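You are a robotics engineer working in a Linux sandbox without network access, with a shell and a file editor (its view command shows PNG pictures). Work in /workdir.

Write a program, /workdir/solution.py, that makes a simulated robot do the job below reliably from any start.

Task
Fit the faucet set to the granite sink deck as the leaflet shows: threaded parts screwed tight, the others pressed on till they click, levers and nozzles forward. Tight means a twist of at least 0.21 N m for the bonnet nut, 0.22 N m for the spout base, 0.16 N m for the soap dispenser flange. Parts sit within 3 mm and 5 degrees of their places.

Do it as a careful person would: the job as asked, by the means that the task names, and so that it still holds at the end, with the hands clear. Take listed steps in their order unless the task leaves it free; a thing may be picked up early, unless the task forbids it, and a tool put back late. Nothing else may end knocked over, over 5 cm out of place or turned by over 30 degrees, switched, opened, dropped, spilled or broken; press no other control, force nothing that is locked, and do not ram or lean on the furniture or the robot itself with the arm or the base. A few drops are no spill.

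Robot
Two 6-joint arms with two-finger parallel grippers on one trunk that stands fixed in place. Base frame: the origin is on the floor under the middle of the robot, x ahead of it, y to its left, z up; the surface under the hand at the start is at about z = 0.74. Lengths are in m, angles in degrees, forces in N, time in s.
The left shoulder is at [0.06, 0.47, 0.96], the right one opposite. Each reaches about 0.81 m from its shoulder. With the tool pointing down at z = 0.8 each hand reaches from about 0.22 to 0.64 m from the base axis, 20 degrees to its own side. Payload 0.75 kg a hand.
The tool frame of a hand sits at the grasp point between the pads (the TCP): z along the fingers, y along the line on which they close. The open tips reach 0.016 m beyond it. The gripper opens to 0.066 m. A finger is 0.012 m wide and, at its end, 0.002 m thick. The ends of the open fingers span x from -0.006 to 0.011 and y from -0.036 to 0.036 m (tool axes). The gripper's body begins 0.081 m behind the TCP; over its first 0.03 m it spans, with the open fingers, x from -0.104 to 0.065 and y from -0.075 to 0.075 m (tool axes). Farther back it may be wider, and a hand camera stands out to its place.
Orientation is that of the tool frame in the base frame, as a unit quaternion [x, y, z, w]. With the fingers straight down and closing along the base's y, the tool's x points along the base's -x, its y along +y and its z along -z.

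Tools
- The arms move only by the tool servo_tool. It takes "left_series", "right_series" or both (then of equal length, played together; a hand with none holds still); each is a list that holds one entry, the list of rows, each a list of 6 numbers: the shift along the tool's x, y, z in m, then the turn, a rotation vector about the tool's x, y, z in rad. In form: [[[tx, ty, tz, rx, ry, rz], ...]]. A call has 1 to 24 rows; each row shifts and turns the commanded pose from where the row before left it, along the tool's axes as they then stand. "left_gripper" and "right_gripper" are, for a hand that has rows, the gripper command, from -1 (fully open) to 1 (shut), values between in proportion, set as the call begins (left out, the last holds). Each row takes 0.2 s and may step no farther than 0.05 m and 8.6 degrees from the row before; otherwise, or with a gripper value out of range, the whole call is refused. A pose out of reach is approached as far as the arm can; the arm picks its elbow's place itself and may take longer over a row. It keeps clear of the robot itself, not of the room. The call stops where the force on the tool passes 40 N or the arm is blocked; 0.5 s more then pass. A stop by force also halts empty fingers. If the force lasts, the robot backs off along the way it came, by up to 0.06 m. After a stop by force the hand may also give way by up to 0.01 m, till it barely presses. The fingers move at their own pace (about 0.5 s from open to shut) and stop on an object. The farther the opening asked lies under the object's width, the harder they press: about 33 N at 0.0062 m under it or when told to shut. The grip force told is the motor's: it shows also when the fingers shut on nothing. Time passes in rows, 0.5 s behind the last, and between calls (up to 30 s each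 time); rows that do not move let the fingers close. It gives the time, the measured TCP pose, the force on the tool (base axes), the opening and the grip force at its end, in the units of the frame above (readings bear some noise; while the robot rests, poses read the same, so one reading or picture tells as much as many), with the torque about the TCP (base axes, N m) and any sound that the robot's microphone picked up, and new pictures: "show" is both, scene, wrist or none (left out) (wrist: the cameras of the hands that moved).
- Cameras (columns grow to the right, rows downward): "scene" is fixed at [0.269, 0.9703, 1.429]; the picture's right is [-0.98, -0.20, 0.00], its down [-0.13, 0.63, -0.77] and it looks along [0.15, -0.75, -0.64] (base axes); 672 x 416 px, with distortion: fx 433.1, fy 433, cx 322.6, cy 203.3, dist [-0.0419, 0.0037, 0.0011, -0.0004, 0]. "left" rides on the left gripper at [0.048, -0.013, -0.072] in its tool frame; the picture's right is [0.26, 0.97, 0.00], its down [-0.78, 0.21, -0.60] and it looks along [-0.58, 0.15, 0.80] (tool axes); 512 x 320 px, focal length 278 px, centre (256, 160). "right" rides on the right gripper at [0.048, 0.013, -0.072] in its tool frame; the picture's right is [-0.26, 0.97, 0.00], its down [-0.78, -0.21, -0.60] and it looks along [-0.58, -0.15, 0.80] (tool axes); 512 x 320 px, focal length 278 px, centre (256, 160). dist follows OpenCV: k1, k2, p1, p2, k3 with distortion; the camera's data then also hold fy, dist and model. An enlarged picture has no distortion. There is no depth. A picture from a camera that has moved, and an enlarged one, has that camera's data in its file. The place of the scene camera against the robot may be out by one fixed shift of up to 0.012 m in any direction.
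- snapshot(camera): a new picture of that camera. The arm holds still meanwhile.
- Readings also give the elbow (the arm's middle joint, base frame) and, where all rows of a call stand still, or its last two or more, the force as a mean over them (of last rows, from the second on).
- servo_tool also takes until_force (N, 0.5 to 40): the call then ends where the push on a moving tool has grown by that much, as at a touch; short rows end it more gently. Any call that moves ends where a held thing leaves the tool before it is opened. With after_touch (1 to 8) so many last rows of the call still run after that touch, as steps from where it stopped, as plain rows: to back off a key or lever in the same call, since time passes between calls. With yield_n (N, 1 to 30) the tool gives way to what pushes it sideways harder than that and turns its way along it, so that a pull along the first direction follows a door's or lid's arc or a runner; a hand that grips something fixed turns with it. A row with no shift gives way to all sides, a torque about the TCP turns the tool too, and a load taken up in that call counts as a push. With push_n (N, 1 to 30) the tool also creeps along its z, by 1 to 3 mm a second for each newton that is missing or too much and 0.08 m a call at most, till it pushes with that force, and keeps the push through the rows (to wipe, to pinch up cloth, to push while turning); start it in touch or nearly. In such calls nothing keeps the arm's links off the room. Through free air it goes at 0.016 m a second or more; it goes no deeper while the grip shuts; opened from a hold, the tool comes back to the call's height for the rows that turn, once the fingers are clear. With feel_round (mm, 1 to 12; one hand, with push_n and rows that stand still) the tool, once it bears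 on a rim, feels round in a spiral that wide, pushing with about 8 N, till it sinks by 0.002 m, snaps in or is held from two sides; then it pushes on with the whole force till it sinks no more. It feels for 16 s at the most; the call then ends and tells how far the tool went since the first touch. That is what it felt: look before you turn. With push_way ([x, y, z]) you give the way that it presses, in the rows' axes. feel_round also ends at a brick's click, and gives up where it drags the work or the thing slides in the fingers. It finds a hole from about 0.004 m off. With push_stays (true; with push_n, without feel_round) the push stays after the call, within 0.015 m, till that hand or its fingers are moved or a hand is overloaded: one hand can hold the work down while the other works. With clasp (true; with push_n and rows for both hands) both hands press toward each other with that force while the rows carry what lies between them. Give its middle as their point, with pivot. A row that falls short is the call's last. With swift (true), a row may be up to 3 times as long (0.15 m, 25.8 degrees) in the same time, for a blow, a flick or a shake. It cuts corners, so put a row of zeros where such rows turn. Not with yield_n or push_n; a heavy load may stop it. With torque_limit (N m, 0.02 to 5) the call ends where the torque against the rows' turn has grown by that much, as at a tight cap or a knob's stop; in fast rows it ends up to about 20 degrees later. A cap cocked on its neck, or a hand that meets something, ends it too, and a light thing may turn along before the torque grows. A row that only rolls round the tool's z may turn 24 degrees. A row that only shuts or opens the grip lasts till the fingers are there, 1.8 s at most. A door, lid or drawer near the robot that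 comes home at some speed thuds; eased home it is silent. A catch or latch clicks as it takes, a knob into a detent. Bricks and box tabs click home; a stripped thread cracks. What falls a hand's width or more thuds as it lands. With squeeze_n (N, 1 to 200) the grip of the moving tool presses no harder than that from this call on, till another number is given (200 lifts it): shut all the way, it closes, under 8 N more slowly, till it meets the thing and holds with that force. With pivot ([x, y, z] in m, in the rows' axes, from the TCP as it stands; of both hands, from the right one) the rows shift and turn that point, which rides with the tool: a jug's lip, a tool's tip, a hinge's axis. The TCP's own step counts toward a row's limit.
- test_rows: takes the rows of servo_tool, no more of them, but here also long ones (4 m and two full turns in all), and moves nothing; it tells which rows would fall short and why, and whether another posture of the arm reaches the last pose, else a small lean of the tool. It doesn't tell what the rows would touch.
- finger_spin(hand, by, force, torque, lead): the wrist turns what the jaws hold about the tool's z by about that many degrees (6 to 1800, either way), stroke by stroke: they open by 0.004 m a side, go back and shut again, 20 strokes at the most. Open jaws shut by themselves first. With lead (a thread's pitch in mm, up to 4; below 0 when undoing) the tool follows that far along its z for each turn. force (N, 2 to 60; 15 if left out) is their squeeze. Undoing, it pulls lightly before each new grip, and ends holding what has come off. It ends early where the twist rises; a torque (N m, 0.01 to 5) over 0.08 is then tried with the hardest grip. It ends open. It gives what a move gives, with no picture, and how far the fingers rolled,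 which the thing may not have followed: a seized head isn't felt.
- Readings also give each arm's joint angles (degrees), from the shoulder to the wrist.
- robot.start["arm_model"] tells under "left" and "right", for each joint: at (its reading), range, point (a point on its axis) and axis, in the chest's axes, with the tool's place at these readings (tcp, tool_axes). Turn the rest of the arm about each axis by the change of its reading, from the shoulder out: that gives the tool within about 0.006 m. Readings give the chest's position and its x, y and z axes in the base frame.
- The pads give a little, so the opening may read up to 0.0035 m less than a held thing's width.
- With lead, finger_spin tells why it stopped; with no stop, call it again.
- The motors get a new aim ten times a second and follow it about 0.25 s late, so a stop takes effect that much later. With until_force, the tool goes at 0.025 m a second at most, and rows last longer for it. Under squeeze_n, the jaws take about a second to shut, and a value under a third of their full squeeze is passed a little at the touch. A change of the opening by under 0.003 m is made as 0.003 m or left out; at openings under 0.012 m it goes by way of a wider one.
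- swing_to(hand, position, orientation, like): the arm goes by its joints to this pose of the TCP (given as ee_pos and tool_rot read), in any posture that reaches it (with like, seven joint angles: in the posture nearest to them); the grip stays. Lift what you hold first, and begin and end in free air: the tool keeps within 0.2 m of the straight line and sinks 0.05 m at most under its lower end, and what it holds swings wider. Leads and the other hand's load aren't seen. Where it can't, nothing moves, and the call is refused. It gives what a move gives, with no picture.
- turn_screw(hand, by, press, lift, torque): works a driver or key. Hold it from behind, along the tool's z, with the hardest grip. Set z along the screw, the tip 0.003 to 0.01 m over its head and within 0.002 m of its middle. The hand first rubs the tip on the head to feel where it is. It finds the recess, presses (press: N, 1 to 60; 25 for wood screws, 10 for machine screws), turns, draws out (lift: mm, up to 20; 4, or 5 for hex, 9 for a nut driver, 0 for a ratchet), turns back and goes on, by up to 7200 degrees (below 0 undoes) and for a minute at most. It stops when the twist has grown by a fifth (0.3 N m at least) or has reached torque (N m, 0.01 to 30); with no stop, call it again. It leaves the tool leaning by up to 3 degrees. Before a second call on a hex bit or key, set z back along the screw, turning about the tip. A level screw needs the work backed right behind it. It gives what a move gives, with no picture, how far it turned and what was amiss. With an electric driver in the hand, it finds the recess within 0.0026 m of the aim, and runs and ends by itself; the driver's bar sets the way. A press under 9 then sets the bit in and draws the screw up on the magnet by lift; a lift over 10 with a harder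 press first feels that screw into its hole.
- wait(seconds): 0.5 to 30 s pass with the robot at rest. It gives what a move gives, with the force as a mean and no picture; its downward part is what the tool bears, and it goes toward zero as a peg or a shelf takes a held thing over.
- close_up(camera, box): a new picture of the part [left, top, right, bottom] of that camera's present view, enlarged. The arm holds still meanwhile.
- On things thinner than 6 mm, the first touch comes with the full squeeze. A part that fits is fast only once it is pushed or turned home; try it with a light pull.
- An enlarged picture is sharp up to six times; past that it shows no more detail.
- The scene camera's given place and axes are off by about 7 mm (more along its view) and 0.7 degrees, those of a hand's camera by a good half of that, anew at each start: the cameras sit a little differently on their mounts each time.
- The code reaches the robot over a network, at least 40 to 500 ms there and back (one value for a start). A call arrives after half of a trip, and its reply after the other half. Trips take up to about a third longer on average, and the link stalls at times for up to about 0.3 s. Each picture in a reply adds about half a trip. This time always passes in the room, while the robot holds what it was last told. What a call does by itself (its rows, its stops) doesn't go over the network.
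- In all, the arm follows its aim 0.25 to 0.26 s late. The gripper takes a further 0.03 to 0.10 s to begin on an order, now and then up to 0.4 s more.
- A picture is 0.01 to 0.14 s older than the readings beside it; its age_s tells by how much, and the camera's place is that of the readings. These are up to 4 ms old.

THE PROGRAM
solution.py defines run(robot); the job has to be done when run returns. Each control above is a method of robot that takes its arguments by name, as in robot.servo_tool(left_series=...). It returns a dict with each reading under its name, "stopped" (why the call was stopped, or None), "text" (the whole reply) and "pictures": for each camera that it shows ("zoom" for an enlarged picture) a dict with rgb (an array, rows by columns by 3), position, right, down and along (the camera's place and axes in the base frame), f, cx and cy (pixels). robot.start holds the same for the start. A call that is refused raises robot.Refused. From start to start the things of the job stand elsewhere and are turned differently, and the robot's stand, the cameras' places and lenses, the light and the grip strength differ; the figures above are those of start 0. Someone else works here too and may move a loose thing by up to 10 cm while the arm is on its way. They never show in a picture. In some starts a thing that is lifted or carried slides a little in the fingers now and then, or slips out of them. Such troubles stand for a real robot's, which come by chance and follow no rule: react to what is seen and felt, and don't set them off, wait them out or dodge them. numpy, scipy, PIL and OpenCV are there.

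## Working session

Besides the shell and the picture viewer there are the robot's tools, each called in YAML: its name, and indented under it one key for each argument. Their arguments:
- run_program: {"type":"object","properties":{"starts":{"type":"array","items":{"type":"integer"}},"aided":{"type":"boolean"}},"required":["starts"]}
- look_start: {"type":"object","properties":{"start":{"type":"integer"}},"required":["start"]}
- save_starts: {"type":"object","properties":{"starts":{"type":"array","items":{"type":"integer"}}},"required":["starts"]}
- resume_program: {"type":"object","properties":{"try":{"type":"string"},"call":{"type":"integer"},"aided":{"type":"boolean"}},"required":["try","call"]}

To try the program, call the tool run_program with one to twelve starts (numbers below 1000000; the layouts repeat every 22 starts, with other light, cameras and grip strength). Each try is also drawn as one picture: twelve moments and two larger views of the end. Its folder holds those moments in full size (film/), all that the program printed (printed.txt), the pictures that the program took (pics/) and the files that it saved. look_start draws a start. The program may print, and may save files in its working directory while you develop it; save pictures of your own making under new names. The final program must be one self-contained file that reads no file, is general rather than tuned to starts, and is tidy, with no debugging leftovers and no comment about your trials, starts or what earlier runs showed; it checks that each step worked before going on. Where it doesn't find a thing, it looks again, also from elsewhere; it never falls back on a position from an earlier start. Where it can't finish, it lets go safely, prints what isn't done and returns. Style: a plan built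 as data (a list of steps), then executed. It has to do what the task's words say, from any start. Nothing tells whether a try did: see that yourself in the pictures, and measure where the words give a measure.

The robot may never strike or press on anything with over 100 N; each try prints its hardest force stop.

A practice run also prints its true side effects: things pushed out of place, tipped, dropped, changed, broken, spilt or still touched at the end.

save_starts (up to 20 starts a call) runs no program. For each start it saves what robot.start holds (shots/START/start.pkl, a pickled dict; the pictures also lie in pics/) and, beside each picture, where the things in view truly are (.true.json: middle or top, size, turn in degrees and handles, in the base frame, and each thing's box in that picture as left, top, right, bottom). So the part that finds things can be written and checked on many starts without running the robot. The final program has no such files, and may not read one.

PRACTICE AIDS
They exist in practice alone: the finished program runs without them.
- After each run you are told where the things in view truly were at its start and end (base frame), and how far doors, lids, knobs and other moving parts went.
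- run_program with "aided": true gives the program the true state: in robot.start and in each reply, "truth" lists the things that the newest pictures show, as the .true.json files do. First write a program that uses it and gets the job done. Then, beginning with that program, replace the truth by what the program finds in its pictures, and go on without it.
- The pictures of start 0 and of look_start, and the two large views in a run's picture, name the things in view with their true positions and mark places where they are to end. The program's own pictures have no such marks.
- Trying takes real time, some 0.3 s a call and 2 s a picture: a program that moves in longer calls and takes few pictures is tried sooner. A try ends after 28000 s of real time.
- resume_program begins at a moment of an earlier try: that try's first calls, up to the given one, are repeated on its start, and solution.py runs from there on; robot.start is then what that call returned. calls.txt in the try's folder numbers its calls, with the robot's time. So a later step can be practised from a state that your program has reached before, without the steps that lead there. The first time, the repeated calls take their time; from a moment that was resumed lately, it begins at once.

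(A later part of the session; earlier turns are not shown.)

```bash
cd /workdir; wc -l src/*.py dev/*.py
```

```text
    96 src/00_head.py
   227 src/10_arm.py
   200 src/15_shapes.py
   187 src/20_view.py
   135 src/30_fit.py
   109 src/40_scene.py
   101 src/45_find.py
   142 src/50_grasp.py
   157 src/60_route.py
   189 src/70_work.py
   179 src/72_survey.py
    43 src/75_plan.py
   200 src/80_fitter.py
    96 src/90_job.py
    74 dev/ba.py
    48 dev/base.py
     3 dev/build.py
    16 dev/draw.py
     4 dev/ed.py
    73 dev/full.py
    89 dev/harness.py
    23 dev/joints.py
    31 dev/k2.py
    20 dev/kin.py
    26 dev/lib.py
    25 dev/rz.py
    78 dev/sim.py
    16 dev/track.py
    38 dev/tune.py
    19 dev/world1.py
  2644 total
```

```bash
cd /workdir; cat src/00_head.py src/10_arm.py
```

```text
"""Fits the faucet set to the granite sink deck.

The robot first calibrates both arms and hand cameras from overlapping pictures of the table, and finds
the deck and the parts by matching shape models to those pictures. It then works through PLAN. Each part
is looked at again, grasped with a tool tilt that can reach its station, measured in the fingers, pressed
or screwed home, and checked. Lengths are in m and angles in rad, unless a name says otherwise.
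"""
import copy
import itertools
import math
import operator
from dataclasses import dataclass, field

import cv2
import numpy as np
from scipy import ndimage
from scipy.spatial import ConvexHull, cKDTree
from scipy.spatial.transform import Rotation

MM = 0.001
DEG = math.pi / 180
UP = np.array([0.0, 0.0, 1.0])
TABLE = 0.74


class Failed(Exception):
    """A step did not work."""


class Lost(Failed):
    """A thing is not where it was last seen."""


# ---------------------------------------------------------------- poses (4 x 4 matrices)

def turn(axis, angle):
    """Pose that turns about x (0), y (1) or z (2); the angle may be an array."""
    angle = np.asarray(angle, float)
    pose = np.broadcast_to(np.eye(4), angle.shape + (4, 4)).copy()
    i, j = (axis + 1) % 3, (axis + 2) % 3
    pose[..., i, i] = pose[..., j, j] = np.cos(angle)
    pose[..., j, i] = np.sin(angle)
    pose[..., i, j] = -np.sin(angle)
    return pose


def shift(x=0.0, y=0.0, z=0.0):
    offset = np.stack(np.broadcast_arrays(x, y, z), -1)
    pose = np.broadcast_to(np.eye(4), offset.shape[:-1] + (4, 4)).copy()
    pose[..., :3, 3] = offset
    return pose


def from_step(step):
    """Pose from six numbers: a shift and a rotation vector."""
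    step = np.asarray(step)
    pose = shift(step[..., 0], step[..., 1], step[..., 2])
    pose[..., :3, :3] = Rotation.from_rotvec(step[..., 3:]).as_matrix()
    return pose


def to_step(pose):
    return np.r_[pose[:3, 3], Rotation.from_matrix(pose[:3, :3]).as_rotvec()]


def inverse(pose):
    return np.linalg.inv(pose)


def apply(pose, points):
    return points @ np.swapaxes(pose[..., :3, :3], -1, -2) + pose[..., None, :3, 3]


def unit(vectors):
    return vectors / np.maximum(np.linalg.norm(vectors, axis=-1, keepdims=True), 1e-12)


def thinned(points, spacing):
    return points[np.unique(np.floor(points / spacing), axis=0, return_index=True)[1]]


def wrap(angle, period=2 * math.pi):
    return (angle + period / 2) % period - period / 2


def heading(pose):
    return math.atan2(pose[1, 0], pose[0, 0])


def angle_between(a, b):
    return math.acos(np.clip(unit(a) @ unit(b), -1, 1))


def hand_down(yaw, tilt):
    """Tool orientation: fingers down, then leaning by tilt so that they point along the bearing yaw."""
    return turn(2, yaw) @ turn(1, math.pi - np.asarray(tilt))
# ---------------------------------------------------------------- arms

GRIP_OPEN = 0.066
STILL = [0.0] * 6
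# How far a joint stays behind its command: by friction, by friction for each N m of load, and by sagging under it.
FRICTION = np.array([0.13, 0.43, 0.33, 0.1, 0.17, 0.17]) * DEG
FRICTION_BY_LOAD = np.array([0, 0.085, 0, 0, 0, 0]) * DEG
SAG = np.array([0, 0.18, 0.09, 0.5, 0.5, 0]) * DEG
REVERSAL = np.array([0.3, 0.08, 0.3, 0.3, 0.3, 0.3]) * DEG
STIFFNESS = np.array([155, 250, 330, 50, 100, 20])


class Arm:
    """One arm. Joint vectors are true angles: the readings plus the calibrated offsets and sag."""

    def __init__(self, robot, name):
        self.robot, self.name = robot, name
        self.side = 1 if name == "left" else -1
        model = robot.start["arm_model"][name]
        self.used = [i for i, (low, high) in enumerate(model["range"]) if high > low]
        self.signs = np.array([-self.side, 1, 1, -self.side, 1, -self.side])
        self.limits = np.radians(model["range"])[self.used] + np.array([5, -5]) * DEG
        shoulder, elbow, wrist = np.array(model["point"])[self.used][[1, 2, 4]]
        self.shoulder = shoulder + robot.start["chest position"]
        self.upper = np.linalg.norm(elbow - shoulder)
        self.fore = np.linalg.norm(wrist - elbow)
        self.hand = np.linalg.norm(model["tcp"] - wrist)
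        self.crank = angle_between(elbow - shoulder, UP) - model["at"][self.used[1]] * DEG
        self.errors, self.clicks = np.zeros(len(ERROR_SPREAD)), 0
        self.note(robot.start)
        self.goal, self.way, self.trim, self.push = self.q, np.zeros(6), np.zeros(3), 0.0
        self.aim, self.aim_known, self.cut_short = self.aim_for(self.goal), False, False
        self.grip = -1.0
        self.sample = View(self, robot.start["pictures"][name])

    # -- kinematics

    def chain(self, q):
        """Frames of the six joints and of the tool; q may be an array of joint vectors."""
        q = np.moveaxis(np.asarray(q), -1, 0)
        base = shift(*self.shoulder) @ turn(2, q[0])
        upper = base @ turn(1, q[1])
        elbow = upper @ shift(self.upper * math.sin(self.crank), 0, self.upper * math.cos(self.crank)) @ turn(1, q[2])
        fore = elbow @ shift(z=self.fore) @ turn(2, q[3])
        wrist = fore @ turn(1, q[4])
        roll = wrist @ turn(2, q[5])
        return base, upper, elbow, fore, wrist, roll, roll @ shift(z=self.hand)

    def solve(self, tool, near=None):
        """Joint angles for tool poses (NaN where out of reach), with the wrist posture closest to near."""
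        wrist = tool[..., :3, 3] - self.hand * tool[..., :3, 2] - self.shoulder
        cosine = ((wrist ** 2).sum(-1) - self.upper ** 2 - self.fore ** 2) / (2 * self.upper * self.fore)
        bend = np.arccos(np.where(np.abs(cosine) <= 1, cosine, np.nan))
        bearing = np.arctan2(wrist[..., 1], wrist[..., 0])
        lean = (np.arctan2(np.hypot(wrist[..., 0], wrist[..., 1]), wrist[..., 2])
                - np.arctan2(self.fore * np.sin(bend), self.upper + self.fore * np.cos(bend)))
        rest = turn(1, -lean - bend) @ turn(2, -bearing) @ tool
        q = np.stack([bearing, lean - self.crank, bend + self.crank, np.arctan2(rest[..., 1, 2], rest[..., 0, 2]),
                      np.arccos(np.clip(rest[..., 2, 2], -1, 1)), np.arctan2(rest[..., 2, 1], -rest[..., 2, 0])], -1)
        flipped = wrap(q * [1, 1, 1, 1, -1, 1] + [0, 0, 0, math.pi, 0, math.pi])
        if near is None:
            flip = np.abs(q[..., 3]) > 115 * DEG
        else:
            flip = np.abs(wrap(flipped - near)[..., 3]) < np.abs(wrap(q - near)[..., 3])
        return np.where(flip[..., None], flipped, q)

    def reaches(self, q):
        """Within the joint limits, and with the elbow neither stretched nor folded."""
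        inside = ((q > self.limits[:, 0]) & (q < self.limits[:, 1])).all(-1)
        return inside & (q[..., 2] > self.crank + 16 * DEG) & (q[..., 2] < 155 * DEG)

    def comfortable(self, q):
        """Within reach, and away from the straight wrist."""
        return self.reaches(q) & (np.abs(q[..., 4]) > 14 * DEG)

    def axes(self, q):
        frames = self.chain(q)
        return (np.array([frame[:3, 3] for frame in frames[:6]]),
                np.array([frame[:3, k] for frame, k in zip(frames, (2, 1, 1, 2, 1, 2))]), frames[-1])

    def levers(self, q):
        """How far the tool sinks for a unit turn of each joint."""
        pivots, axes, tool = self.axes(q)
        return -np.cross(axes, tool[:3, 3] - pivots)[:, 2]

    def loads(self, q):
        """Rough torque of the arm's own weight on each joint (N m)."""
        pivots, axes, tool = self.axes(q)
        weights = [(1, (pivots[1] + pivots[2]) / 2, 8.0), (2, (pivots[2] + pivots[4]) / 2, 8.0),
                   (5, pivots[4] + 0.09 * tool[:3, 2] - 0.01 * tool[:3, 0], 9.0)]
        return np.array([sum(axes[j] @ np.cross(middle - pivots[j], -weight * UP)
                             for link, middle, weight in weights if link >= j) for j in range(6)])

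    def reading_error(self, read):
        loads = self.loads(read)
        return self.errors[:6] + self.errors[6:12] * loads + self.errors[12:18] * np.tanh(loads / 0.05)

    @property
    def q(self):
        return self.read + self.reading_error(self.read)

    @property
    def pose(self):
        return self.chain(self.q)[-1]

    @property
    def target(self):
        """The pose at which the tool is meant to be."""
        return self.chain(self.goal)[-1]

    @property
    def give(self):
        """How far the tool yields upward for each newton."""
        return (self.levers(self.goal) ** 2 / STIFFNESS).sum()

    # -- motion

    def note(self, reply):
        """Takes over the readings of a reply."""
        self.reply = reply
        tool = shift(*reply[self.name + "_ee_pos"])
        tool[:3, :3] = Rotation.from_quat(reply[self.name + "_tool_rot"]).as_matrix()
        coarse = np.radians(reply[self.name + "_joint angles"])[self.used] * self.signs
        pivots, axes, rough = self.axes(coarse)
        moves = np.cross(axes, rough[:3, 3] - pivots).T
        self.read = coarse + moves.T @ np.linalg.solve(moves @ moves.T + 0.01 * np.eye(3), tool[:3, 3] - rough[:3, 3])
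        self.force = np.array(reply.get(self.name + "_mean force", reply[self.name + "_wrist_force"]))
        self.torque = np.array(reply[self.name + "_torque"])
        self.gap = reply[self.name + "_finger_gap"]
        sounds = reply.get("heard") or ""
        self.clicks += sounds.count("snap") + sounds.count("click") - sounds.count("pop")
        return reply

    def aim_for(self, q):
        """The pose to command so that the soft joints, moving their present way, get to q."""
        loads = self.loads(q)
        lead = (FRICTION + FRICTION_BY_LOAD * np.abs(loads)) * self.way - SAG * loads
        lead += self.levers(q) * self.push / STIFFNESS
        return shift(*self.trim) @ self.chain(q - self.reading_error(q - self.errors[:6]) + lead)[-1]

    def call(self, rows, **options):
        """One servo call. If it is cut short, the robot's command goes on from the measured pose."""
        reply = self.note(self.robot.servo_tool(**{self.name + "_series": [rows], self.name + "_gripper": self.grip}, **options))
        self.cut_short = bool(reply["stopped"]) or "out of reach" in reply["text"]
        if self.cut_short:
            self.goal, self.aim, self.aim_known, self.push = self.q, self.chain(self.read)[-1], False, 0.0
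        return reply

    def play(self, path, rest=2, show="none", **options):
        """Moves through joint vectors that lie close together, one row for each."""
        rows = []
        for q in path:
            self.way = np.clip(self.way + (q - self.goal) / REVERSAL, -1, 1)
            if self.push:
                self.way[1:3] = 1
            self.goal, aim = q, self.aim_for(q)
            step = to_step(inverse(self.aim) @ aim)
            count = int(max(np.linalg.norm(step[:3]) / 0.048, np.linalg.norm(step[3:]) / (8.4 * DEG))) + 1
            poses = [from_step(step * k / count) for k in range(count + 1)]
            rows += [to_step(inverse(a) @ b).tolist() for a, b in zip(poses, poses[1:])]
            self.aim = aim
        rows += [STILL] * rest
        for first in range(-(-len(rows) % 24), len(rows), 24):
            self.call(rows[max(first, 0):first + 24], show=show if first + 24 == len(rows) else "none", **options)
            if self.cut_short:
                break
        return self.reply

    def legs(self, vias, pace=1.0):
        """Joint vectors from the present goal through the vias, about a row apart."""
        path = [self.goal]
        for q in vias:
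            tools = self.chain(np.linspace(path[-1], q, 9))[-1]
            steps = np.array([to_step(step) for step in inverse(tools[:-1]) @ tools[1:]])
            rows = max(np.linalg.norm(steps[:, :3], axis=1).max() / 0.04, np.linalg.norm(steps[:, 3:], axis=1).max() / (7.5 * DEG))
            path += list(np.linspace(path[-1], q, int(8 * rows / pace) + 2)[1:])
        return path[1:]

    def through(self, tools):
        """Joint vectors for a series of tool poses."""
        path = [self.goal]
        for tool in tools:
            path.append(self.solve(tool, path[-1]))
        if np.isnan(path).any():
            raise Failed("out of reach")
        return path[1:]

    def glide(self, tool, step=0.012, **options):
        """Moves the tool in a straight line."""
        start = self.target
        change = to_step(inverse(start) @ tool)
        count = int(max(np.linalg.norm(change[:3]), np.linalg.norm(change[3:]) * 0.15) / step) + 1
        return self.play(self.through([start @ from_step(change * (k + 1) / count) for k in range(count)]), **options)

    def learn_trim(self, gain=(0.7, 0.7, 0.7)):
        """Corrects the following commands by what the arm now falls short of its goal."""
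        self.trim = self.trim + np.multiply(gain, (self.target - self.pose)[:3, 3])

    def approach(self, tool, way, **options):
        """Comes up to a pose along a way, with stops at which the aim is corrected."""
        for distance in (0.016, 0.006):
            self.glide(shift(*-distance * way) @ tool, step=0.008)
            self.learn_trim()
        return self.glide(tool, step=0.004, **options)

    def swing(self, q):
        """Goes to q by the joints, which also makes the commanded pose known again."""
        self.trim, self.push = np.zeros(3), 0.0
        aim = self.aim_for(q)
        like = np.zeros(7)
        like[self.used] = np.degrees(q * self.signs)
        self.note(self.robot.swing_to(hand=self.name, position=aim[:3, 3].tolist(), like=like.tolist(),
                                      orientation=Rotation.from_matrix(aim[:3, :3]).as_quat().tolist()))
        self.goal, self.aim, self.aim_known = q, aim, True

    def set_gap(self, gap):
        self.grip = float(np.clip(1 - 2 * gap / GRIP_OPEN, -1, 1))

    def fingers(self, gap, **options):
        self.set_gap(gap)
        return self.call([STILL] * 2, **options)

    def view(self):
        """The picture that came with the last move, or a new one."""
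        if self.name not in self.reply["pictures"]:
            self.call([STILL], show="wrist")
        return View(self, self.reply["pictures"][self.name])
```

```bash
cd /workdir; cat src/15_shapes.py src/20_view.py
```

```text
# ---------------------------------------------------------------- shape models

def lathe(*profile, sides=48, pose=np.eye(4)):
    """Rings of a body of revolution (a prism, with few sides) and the finish between each two of them.

    The profile lists (radius, height) in mm, outward from the bottom and then up. A word among
    them names the finish from there on.
    """
    corners, finishes, finish = [], [], None
    for item in profile:
        if isinstance(item, str):
            finish = item
        else:
            corners.append(item)
            finishes.append(finish)
    radius, height = np.array(corners, float).T[..., None] * MM
    angles = (np.arange(sides) + 0.5) * 2 * math.pi / sides
    radius = radius / (math.cos(math.pi / sides) if sides < 8 else 1)
    return apply(pose, np.stack([radius * np.cos(angles), radius * np.sin(angles), height + 0 * angles], -1)), finishes[1:]


def block(finish, x, y, z):
    """A box between the given limits (mm)."""
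    stretch = np.diag([(x[1] - x[0]) / 2, (y[1] - y[0]) / 2, 1, 1])
    return lathe(finish, (0, z[0]), (1, z[0]), (1, z[1]), (0, z[1]), sides=4,
                 pose=shift(np.mean(x) * MM, np.mean(y) * MM) @ stretch)


def tube(finish, radius, path):
    """A round tube along a path of (x, z) in mm."""
    path = np.array(path, float)
    along = np.gradient(path, axis=0)
    frames = shift(path[:, 0] * MM, 0, path[:, 1] * MM) @ turn(1, np.arctan2(along[:, 0], along[:, 1]))
    rings = apply(frames, lathe(finish, (radius, 0))[0][0])
    ends = np.broadcast_to(frames[[0, -1], None, :3, 3], rings[:2].shape)
    return np.concatenate([ends[:1], rings, ends[1:]]), [finish] * (len(path) + 1)


def sideways(height, rise=0.0):
    """Pose for a branch that leaves the axis forward at a height (mm), rising by so many degrees."""
    return shift(z=height * MM) @ turn(1, (90 - rise) * DEG)


class Shape:
    """Edges, surface and volume of a thing made of several solids."""

    def __init__(self, *solids):
        corners = np.vstack([rings.reshape(-1, 3) for rings, _ in solids])
        self.low, self.high = corners.min(0), corners.max(0)
        self.middle, self.radius = (self.low + self.high) / 2, np.linalg.norm(self.high - self.low) / 2
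        self.cell = max(0.8 * MM, self.radius / 110)
        self.spacing = 1.6 * self.cell
        edges, faces = [], []
        for rings, finishes in solids:
            after, finishes = np.roll(rings, -1, 1), np.array(finishes)
            normals = unit(np.cross(after[1:] - rings[:-1], rings[1:] - after[:-1]))
            painted = finishes[1:] != finishes[:-1]
            for k in range(len(finishes)):
                edges.append(self.sample_edges(rings[k], rings[k + 1], normals[k], np.roll(normals[k], 1, 0), False))
                faces.append(self.sample_faces(rings[k:k + 2], after[k:k + 2], normals[k], finishes[k]))
                if k:
                    edges.append(self.sample_edges(rings[k], after[k], normals[k - 1], normals[k], painted[k - 1]))
        self.points, self.tangents, self.sides, self.sharp = map(np.concatenate, zip(*edges))
        surface, normals, finishes = map(np.concatenate, zip(*faces))
        cells = self.cells(surface)
        self.solid = np.zeros(cells.max(0) + 2, bool)
        self.solid[tuple(cells.T)] = True
        self.solid = ndimage.binary_fill_holes(self.solid)
        kept = np.unique(cells // 2, axis=0, return_index=True)[1]
        self.surface, self.normals, self.finishes = surface[kept], normals[kept], finishes[kept]
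        self.sparse = thinned(self.surface, 6 * MM)

    def sample_edges(self, starts, ends, one_side, other_side, painted):
        """Points along mesh edges, their directions, the normals on both sides, and which are always drawn."""
        steps = np.linalg.norm(ends - starts, axis=1) / self.spacing
        joined = np.allclose(starts[1:], ends[:-1])
        counts = np.diff(np.rint(np.cumsum(steps)), prepend=0) if joined else np.ceil(steps - 0.3)
        edge = np.repeat(np.arange(len(starts)), counts.astype(int))
        share = (np.arange(len(edge)) - np.searchsorted(edge, edge) + 0.5) / counts[edge]
        sharp = painted | ((one_side * other_side).sum(1) < math.cos(22 * DEG))
        return (starts[edge] + share[:, None] * (ends - starts)[edge], unit(ends - starts)[edge],
                np.stack([one_side, other_side], 1)[edge], sharp[edge])

    def sample_faces(self, firsts, seconds, normals, finish):
        def shares(lengths):
            return np.linspace(0, 1, int(np.linalg.norm(lengths, axis=-1).max() / self.cell * 1.2) + 2)[:, None, None, None]

        rims = firsts + shares(seconds - firsts) * (seconds - firsts)
        points = rims[:, 0] + shares(rims[:, 1] - rims[:, 0]) * (rims[:, 1] - rims[:, 0])
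        return points.reshape(-1, 3), np.broadcast_to(normals, points.shape).reshape(-1, 3), np.full(points.size // 3, finish)

    def cells(self, points):
        return np.floor((points - self.low) / self.cell + 1.5).astype(int)

    def hides(self, points, eye):
        """Which of the points lie behind or in this shape, as seen from the eye (all in its own frame)."""
        ways = eye - points + 1e-9
        limits = np.sort((np.array([self.low, self.high])[:, None] - points) / ways, 0)
        enter, leave = np.maximum(limits[0].max(1), 0), np.minimum(limits[1].min(1), 1)
        hidden = enter < leave
        shares = np.linspace(enter[hidden], leave[hidden], 40)[..., None]
        cells = self.cells(points[hidden] + shares * ways[hidden])
        hidden[hidden] = self.solid[cells[..., 0], cells[..., 1], cells[..., 2]].any(0)
        return hidden

    def outline(self, eye):
        """Indices of the edge points that are seen as edges from the eye."""
        facing = (self.sides @ unit(eye - self.points)[..., None])[..., 0] > 0
        drawn = np.flatnonzero(np.where(self.sharp, facing.any(1), facing[:, 0] != facing[:, 1]))
        return drawn[~self.hides(self.points[drawn] + 1.6 * self.cell * unit(self.sides[drawn].sum(1)), eye)]


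class Group:
    """Several (shape, pose) that are matched to pictures as one."""

    def __init__(self, members):
        self.members = members
        self.points = np.vstack([apply(pose, shape.points) for shape, pose in members])
        self.tangents = np.vstack([shape.tangents @ pose[:3, :3].T for shape, pose in members])
        self.firsts = np.cumsum([0] + [len(shape.points) for shape, _ in members])
        self.middle = (self.points.min(0) + self.points.max(0)) / 2

    def outline(self, eye):
        eyes = [apply(inverse(pose), eye[None])[0] for _, pose in self.members]
        drawn = np.concatenate([first + shape.outline(local) for first, (shape, _), local in zip(self.firsts, self.members, eyes)])
        for first, last, (shape, pose), local in zip(self.firsts, self.firsts[1:], self.members, eyes):
            points = self.points[drawn] + 3 * shape.cell * unit(eye - self.points[drawn])
            drawn = drawn[((drawn >= first) & (drawn < last)) | ~shape.hides(apply(inverse(pose), points), local)]
        return drawn


DECK_HEIGHT = 68 * MM
# Where the fittings stand along the deck, and where the tray and the stand hold their parts (mm).
STATIONS = {"air gap body": -200, "hot valve": -120, "spout stud": -40, "cold valve": 40, "sprayer hole": 120, "soap stud": 200}
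SLOTS = {"gasket": ("tray", 84.5, 0, 45), "button": ("tray", 23.5, 28, 29.5), "cartridge": ("tray", 32.5, 28, 28.3), "spout": ("stand", 85, 0, 7)}


def cartridge(colour):
    return Shape(lathe(colour, (0, 0), (6.8, 0), (8, 2), (8, 21), "brass", (11.5, 21), (11.5, 24), (6.3, 24), colour,
                       (6.3, 34.3), (5.2, 36), (4, 36), "brass", (4, 54.6), (2.9, 56), (0, 56)))


def lever(colour):
    return Shape(lathe("chrome", (0, 18), (4.5, 18), (4.5, 0), (15, 0), (15, 4.6), (14, 7.9), colour, (13.9, 12.3), "chrome",
                       (13.5, 30.2), (12, 32), (4.5, 32), (4.5, 23), (0, 23)),
                 lathe("chrome", (0, 10), (6, 10), (6, 16), (4.6, 22), "white", (6.4, 58), (2.2, 65), (0, 65), pose=sideways(21)))


def button(colour):
    return Shape(lathe(colour, (0, 0), (3, 0), (4, 1.5), (4, 8), (11, 8), (11, 16.2), (9.8, 17.6), (0, 19)))


def stud(radius, height, ring=None):
    foot = [ring, (0, 0), (15.8, 0), (15.8, 1), (radius, 1), "brass"] if ring else ["brass", (0, 0), (radius, 0)]
    return Shape(lathe(*foot, (radius, height - 1.6), (radius - 0.9, height), (radius - 3, height), (radius - 3, 2), (0, 2)))


def build_shapes():
    """All shapes stand on z = 0 with levers and nozzles along +x; the deck has its top at z = 0."""
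    bend = [(55 - 55 * math.cos(angle), 136 + 55 * math.sin(angle)) for angle in np.linspace(0, math.pi, 19)]
    grooves = [item for z in (13, 18, 23) for item in ((20.5, z), "groove", (20.5, z + 2), "chrome")]
    return {
        "deck": Shape(block("stone", (-45, 45), (-240, 240), (-30, 0)), block("stone", (-55, 55), (-178, -142), (-68, -30)),
                      block("stone", (-55, 55), (142, 178), (-68, -30))),
        "air gap body": Shape(lathe("white", (0, 0), (15, 0), (15, 32), (13.8, 34), (11.8, 34), (11.8, 20), (5.1, 20),
                                    (5.1, 32), (3.4, 32), (3.4, 20), (0, 20))),
        "hot valve": stud(12, 22, "red"), "cold valve": stud(12, 22, "blue"), "spout stud": stud(13, 25), "soap stud": stud(10, 15),
        "sprayer hole": Shape(lathe("stone", (17, 0), (15, 0), (15, -30), (17, -30))),
        "tray": Shape(block("wood", (-124, 124), (-48, 48), (0, 38))),
        "stand": Shape(block("wood", (-124, 124), (-43.5, 43.5), (0, 38))),
        "leaflet": Shape(block("white", (0, 300), (-225, 225), (-6, 0))),
        "gasket": Shape(lathe("black", (20, 0), (26, 0), (26, 3), (14, 3), (14, 0), (20, 0))),
        "red cartridge": cartridge("red"), "blue cartridge": cartridge("blue"),
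        "hot lever": lever("red"), "cold lever": lever("blue"), "red button": button("red"), "blue button": button("blue"),
        "spout base": Shape(lathe("chrome", (13.5, 12), (13.5, 0), (26, 0), (26, 3.6), (20, 9), (18, 11.5), (18, 33.7), (15.1, 40),
                                  (11.6, 40), (10, 37.5), (10, 26), (13.5, 26), (13.5, 12))),
        "nut": Shape(lathe("brass", (12, 0), (16, 0), (16, 14.5), (14.5, 16), (9, 16), sides=6),
                     lathe("brass", (12, 16), (7, 16), (7, 12), (13, 12), (13, 0), (14, 0))),
        "escutcheon": Shape(lathe("chrome", (20, 15), (20, 0), (25.8, 0), (25.8, 2.6), (23.1, 6), (22.5, 29), (18, 35.8), (7, 36),
                                  (7, 32.4), (20, 28), (20, 15))),
        "cap": Shape(lathe("white", (0, 12), (15.7, 12), (15.7, 0), (17.7, 0), (17.7, 14.8), (16.7, 16), (0, 16))),
        "cover": Shape(lathe("chrome", (0, 50), (18.5, 50), (18.5, 0), (20.5, 0), *grooves, (20.5, 51), (19.8, 53.4), (18.2, 55.2),
                             (16, 56.4), (9, 57.7), (0, 58))),
        "flange": Shape(lathe("chrome", (10.5, 8), (10.5, 0), (21, 0), (21, 2.8), (16.3, 7.4), (15, 21.8), (12.9, 24), (7.7, 24),
                              (6.7, 22), (6.7, 16), (10.5, 16), (10.5, 8))),
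        "holder": Shape(lathe("black", (10.5, 20), (10.5, 0), (12, 0), (14, 2.5), (14, 14), (21.7, 14), (21.7, 17), (17, 21), (15.4, 40),
                              (11.7, 40), (10.7, 38), (10.5, 20))),
        "pump": Shape(lathe("white", (0, 0), (2.6, 0), (2.6, 16), (6, 22), (6, 52), (11, 52), (11, 61), (3.5, 61), (3.5, 77),
                            (2.6, 78), (0, 78))),
        "pump head": Shape(lathe("chrome", (0, 12), (4, 12), (4, 0), (11.5, 0), (11.5, 20), (9.8, 21.7), (0, 22.5)),
                           tube("chrome", 3.4, [(9, 17), (40, 18.6), (43.5, 18.8), (46, 17.8), (53.5, 13.5)])),
        "sprayer": Shape(lathe("black", (0, 0), (8, 0), (10, 3), (10, 30), "chrome", (13, 30), (12.2, 50), (13.3, 76), (13.4, 109),
                               (11, 110), (0, 111)),
                         lathe("chrome", (0, 0), (9, 0), (15.1, 29.5), (13.2, 29.5), "black", (13.2, 30.5), (0, 30.5),
                               pose=sideways(97, -7)),
                         block("black", (-18, -10), (-5.5, 5.5), (61, 106))),
        "spout": Shape(lathe("brass", (0, 0), (7.5, 0), (9, 2.5), (9, 30.5), "chrome", (13.4, 30.5), (13.4, 39.5), (10, 44.5), (0, 44.5)),
                       tube("chrome", 10, [(0, 42), (0, 127), *bend, (110, 127), (110, 123)]),
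                       lathe("chrome", (0, 108.2), (11.4, 108.2), (11.4, 125.5), (0, 125.5), pose=shift(x=110 * MM))),
    }
# ---------------------------------------------------------------- pictures and self-calibration

# Unknown errors of one arm and their likely size: joint offsets, sag under load, play, camera shift and turn.
ERROR_SPREAD = np.r_[np.array([3, 3, 3, 4, 4, 4]) * DEG, np.array([1e-3, 0.1, 0.1, 0.2, 0.2, 1e-3]) * DEG,
                     np.array([1e-3, 0.1, 1e-3, 0.1, 0.1, 0.1]) * DEG, [3 * MM] * 3, [0.5 * DEG] * 3]

# One finger as convex pieces in the tool frame, from levels of (z, least x, greatest x, thickness) in mm.
FINGER_LEVELS = [(16.5, -2, 8, 2), (0, -9, 12, 8), (-35, -23, 20, 19), (-47, -28, 27, 24), (-58, -27, 21, 26)]
FINGER = [np.array([(x, y, z) for z, low, high, thickness in pair for x in (low, high) for y in (0, thickness)]) * MM
          for pair in zip(FINGER_LEVELS, FINGER_LEVELS[1:])]


class View:
    """A picture from a hand camera, with the camera's true place."""

    def __init__(self, arm, picture):
        self.arm, self.read, self.gap = arm, arm.read.copy(), arm.gap
        self.rgb = np.ascontiguousarray(picture["rgb"])
        self.focal = picture["f"]
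        self.centre = np.array([picture["cx"], picture["cy"]]) - 0.5
        self.size = np.array(self.rgb.shape[1::-1])
        given = shift(*picture["position"])
        given[:3, :3] = Rotation.from_matrix(np.array([picture[k] for k in ("right", "down", "along")]).T).as_matrix()
        self.mount = inverse(arm.chain(self.read)[-1]) @ given
        self.locate()
        self.clear = self.free_of_fingers()

    def locate(self):
        """Places the camera by the arm's present calibration."""
        self.q = self.read + self.arm.reading_error(self.read)
        self.tool = self.arm.chain(self.q)[-1]
        self.pose = self.tool @ self.mount @ from_step(self.arm.errors[18:])
        self.eye = self.pose[:3, 3]

    def project(self, points):
        """Pixels and depths of points."""
        local = (points - self.eye) @ self.pose[:3, :3]
        depth = np.maximum(local[..., 2], 1e-3)
        return local[..., :2] / depth[..., None] * self.focal + self.centre, depth

    def rays(self, pixels):
        flat = (pixels - self.centre) / self.focal
        return np.concatenate([flat, np.ones_like(flat[..., :1])], -1) @ self.pose[:3, :3].T

    def within(self, frame):
        """This view with its camera placed in another frame."""
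        moved = copy.copy(self)
        moved.pose = inverse(frame) @ self.pose
        moved.eye = moved.pose[:3, 3]
        return moved

    def with_gap(self, gap):
        """This view with the fingers at another opening."""
        changed = copy.copy(self)
        changed.gap = gap
        changed.locate()
        changed.clear = changed.free_of_fingers()
        return changed

    def enlarged(self, points):
        """A close-up of the points, taken from the same place."""
        pixels = np.clip(self.project(points)[0], 0, self.size)
        half = np.maximum(np.ptp(pixels, axis=0) / self.size * 0.55 + 0.03, 1 / 12).max() * self.size
        if half[0] > 0.36 * self.size[0]:
            return self
        middle = np.clip((pixels.min(0) + pixels.max(0)) / 2, half, self.size - half)
        box = np.rint(np.r_[middle - half, middle + half]).astype(int).tolist()
        return View(self.arm, self.arm.robot.close_up(camera=self.arm.name, box=box)["pictures"]["zoom"])

    def free_of_fingers(self):
        mask = np.ones(self.rgb.shape[:2], np.uint8)
        for side, piece in itertools.product((1, -1), FINGER):
            corners = (piece + [0, self.gap / 2, 0]) * [1, side, 1]
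            pixels = np.clip(self.project(apply(self.tool, corners))[0], -2e4, 2e4)
            cv2.fillConvexPoly(mask, cv2.convexHull(pixels.astype(np.int32)), 0)
        return cv2.erode(mask, np.ones((1, int(self.focal / 25)), np.uint8), borderValue=1) & cv2.erode(
            mask, np.ones((int(self.focal / 25), 1), np.uint8), borderValue=1)

    def shows(self, points, others=()):
        """Which points are in the picture, with no finger and none of the other (shape, pose) in front."""
        pixels = np.rint(self.project(points)[0])
        seen = ((pixels >= 3) & (pixels < self.size - 3)).all(-1)
        seen[seen] = self.clear[tuple(pixels[seen].astype(int).T[::-1])]
        for shape, pose in others:
            if seen.any():
                local = inverse(pose)
                seen[seen] = ~shape.hides(apply(local, points[seen] + 2.5 * MM * unit(self.eye - points[seen])),
                                          apply(local, self.eye[None])[0])
        return seen

    def sensitivity(self):
        """Shift and turn of the camera for a unit of each error of its arm (6 x errors)."""
        pivots, axes, _ = self.arm.axes(self.q)
        joints = np.vstack([np.cross(axes, self.eye - pivots).T, axes.T])
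        loads = self.arm.loads(self.read)
        return np.hstack([joints, joints * loads, joints * np.tanh(loads / 0.05), np.kron(np.eye(2), self.pose[:3, :3])])


class Calibration:
    """Finds the errors of both arms by bundle adjustment of the features that their pictures share."""

    def __init__(self, arms):
        self.arms, self.views, self.features, self.links = arms, [], [], []
        self.sift = cv2.SIFT_create(900, contrastThreshold=0.02, enable_precise_upscale=True)
        self.points = np.zeros((0, 3))

    def add(self, view):
        spots, marks = self.sift.detectAndCompute(cv2.cvtColor(view.rgb, cv2.COLOR_RGB2GRAY), view.clear)
        flat = (np.reshape([spot.pt for spot in spots], (-1, 2)) - view.centre) / view.focal
        marks = np.sqrt(marks / marks.sum(1, keepdims=True)) if spots else None
        for index, (other, (other_flat, other_marks)) in enumerate(zip(self.views, self.features)):
            if min(len(flat), len(other_flat)) < 20 or view.pose[:3, 2] @ other.pose[:3, 2] < 0.6 or np.linalg.norm(view.eye - other.eye) > 0.4:
                continue
            likeness = marks @ other_marks.T
            best = likeness.argmax(1)
            first, second = np.sqrt(np.maximum(2 + 2 * np.partition(-likeness, 1, axis=1)[:, :2], 0)).T
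            mine = np.flatnonzero((first < 0.78 * second) & (likeness.argmax(0)[best] == np.arange(len(best))))
            if len(mine) < 14:
                continue
            _, agree = cv2.findEssentialMat(flat[mine], other_flat[best[mine]], np.eye(3), cv2.RANSAC, 0.999, 0.8 / view.focal)
            if agree is not None and agree.sum() >= 12:
                self.links += [((len(self.views), a), (index, best[a])) for a in mine[agree[:, 0] > 0]]
        self.views.append(view)
        self.features.append((flat, marks))

    def tracks(self):
        """Lists of (view, feature) that show one point."""
        groups = {}
        for a, b in self.links:
            first, second = groups.setdefault(a, [a]), groups.setdefault(b, [b])
            if first is not second:
                first += second
                groups.update((member, first) for member in second)
        return [group for member, group in groups.items()
                if member == group[0] and len({view for view, _ in group}) == len(group) >= 3]

    def adjust(self, rounds=40):
        """Returns whether the errors are known well enough now."""
        tracks = self.tracks()
        if not tracks:
            return False
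        seen_in = np.array([view for track in tracks for view, _ in track])
        point_of = np.repeat(np.arange(len(tracks)), [len(track) for track in tracks])
        flat = np.array([self.features[view][0][feature] for track in tracks for view, feature in track])
        focal, count, points = self.views[0].focal, len(ERROR_SPREAD), None
        stiffness = np.tile(ERROR_SPREAD, 2) ** -2.0

        def per_point(values):
            return np.add.reduceat(values, np.flatnonzero(np.diff(point_of, prepend=-1)))

        for step in range(rounds):
            poses = np.array([view.pose for view in self.views])[seen_in]
            eyes, axes = poses[:, :3, 3], poses[:, :3, :3]
            if points is None:
                rays = (axes @ np.c_[flat, np.ones(len(flat))][..., None])[..., 0]
                reach = np.clip((TABLE + 0.04 - eyes[:, 2]) / np.minimum(rays[:, 2], -0.2), 0.1, 0.6)
                points = per_point(eyes + rays * reach[:, None]) / np.bincount(point_of)[:, None]
            offsets = points[point_of] - eyes
            local = (offsets[:, None] @ axes)[:, 0]
            depth = np.maximum(local[:, 2:], 0.03)
            miss = (local[:, :2] / depth - flat) * focal
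            distance = np.linalg.norm(miss, axis=1)
            weight = 1 / np.hypot(1, distance / max(0.6, 30 * 0.8 ** step))
            by_point = (np.swapaxes(axes[:, :, :2], 1, 2) - (local[:, :2] / depth)[..., None] * axes[:, None, :, 2])
            by_point *= (focal * weight / depth[:, 0])[:, None, None]
            by_camera = np.concatenate([-by_point, np.cross(by_point, offsets[:, None])], 2)
            effects = np.zeros((len(self.views), 6, 2 * count))
            for effect, view in zip(effects, self.views):
                first = self.arms.index(view.arm) * count
                effect[:, first:first + count] = view.sensitivity()
            by_error = by_camera @ effects[seen_in]
            miss *= weight[:, None]
            across = np.swapaxes(by_point, 1, 2)
            softness = np.linalg.inv(per_point(across @ by_point) + np.eye(3) * (1 + 1e3 * 0.7 ** step))
            coupling, pull = per_point(across @ by_error), per_point(across @ miss[..., None])
            rows, carried = by_error.reshape(-1, 2 * count), (softness @ coupling).reshape(-1, 2 * count)
            errors = np.concatenate([arm.errors for arm in self.arms])
            information = rows.T @ rows - coupling.reshape(-1, 2 * count).T @ carried + np.diag(stiffness)
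            change = -np.linalg.solve(information, rows.T @ miss.ravel() - carried.T @ pull.ravel() + stiffness * errors)
            points = points - (softness @ (pull + coupling @ change[:, None]))[..., 0]
            for arm, values in zip(self.arms, (errors + change).reshape(2, count)):
                arm.errors = values
            for view in self.views:
                view.locate()
        self.points = points[per_point(1 * (distance < 1)) >= 3]
        doubt = np.sqrt(np.diag(np.linalg.inv(information))).reshape(2, count)
        return np.median(distance) < 0.6 and doubt[:, 18:21].max() < 0.75 * MM
```

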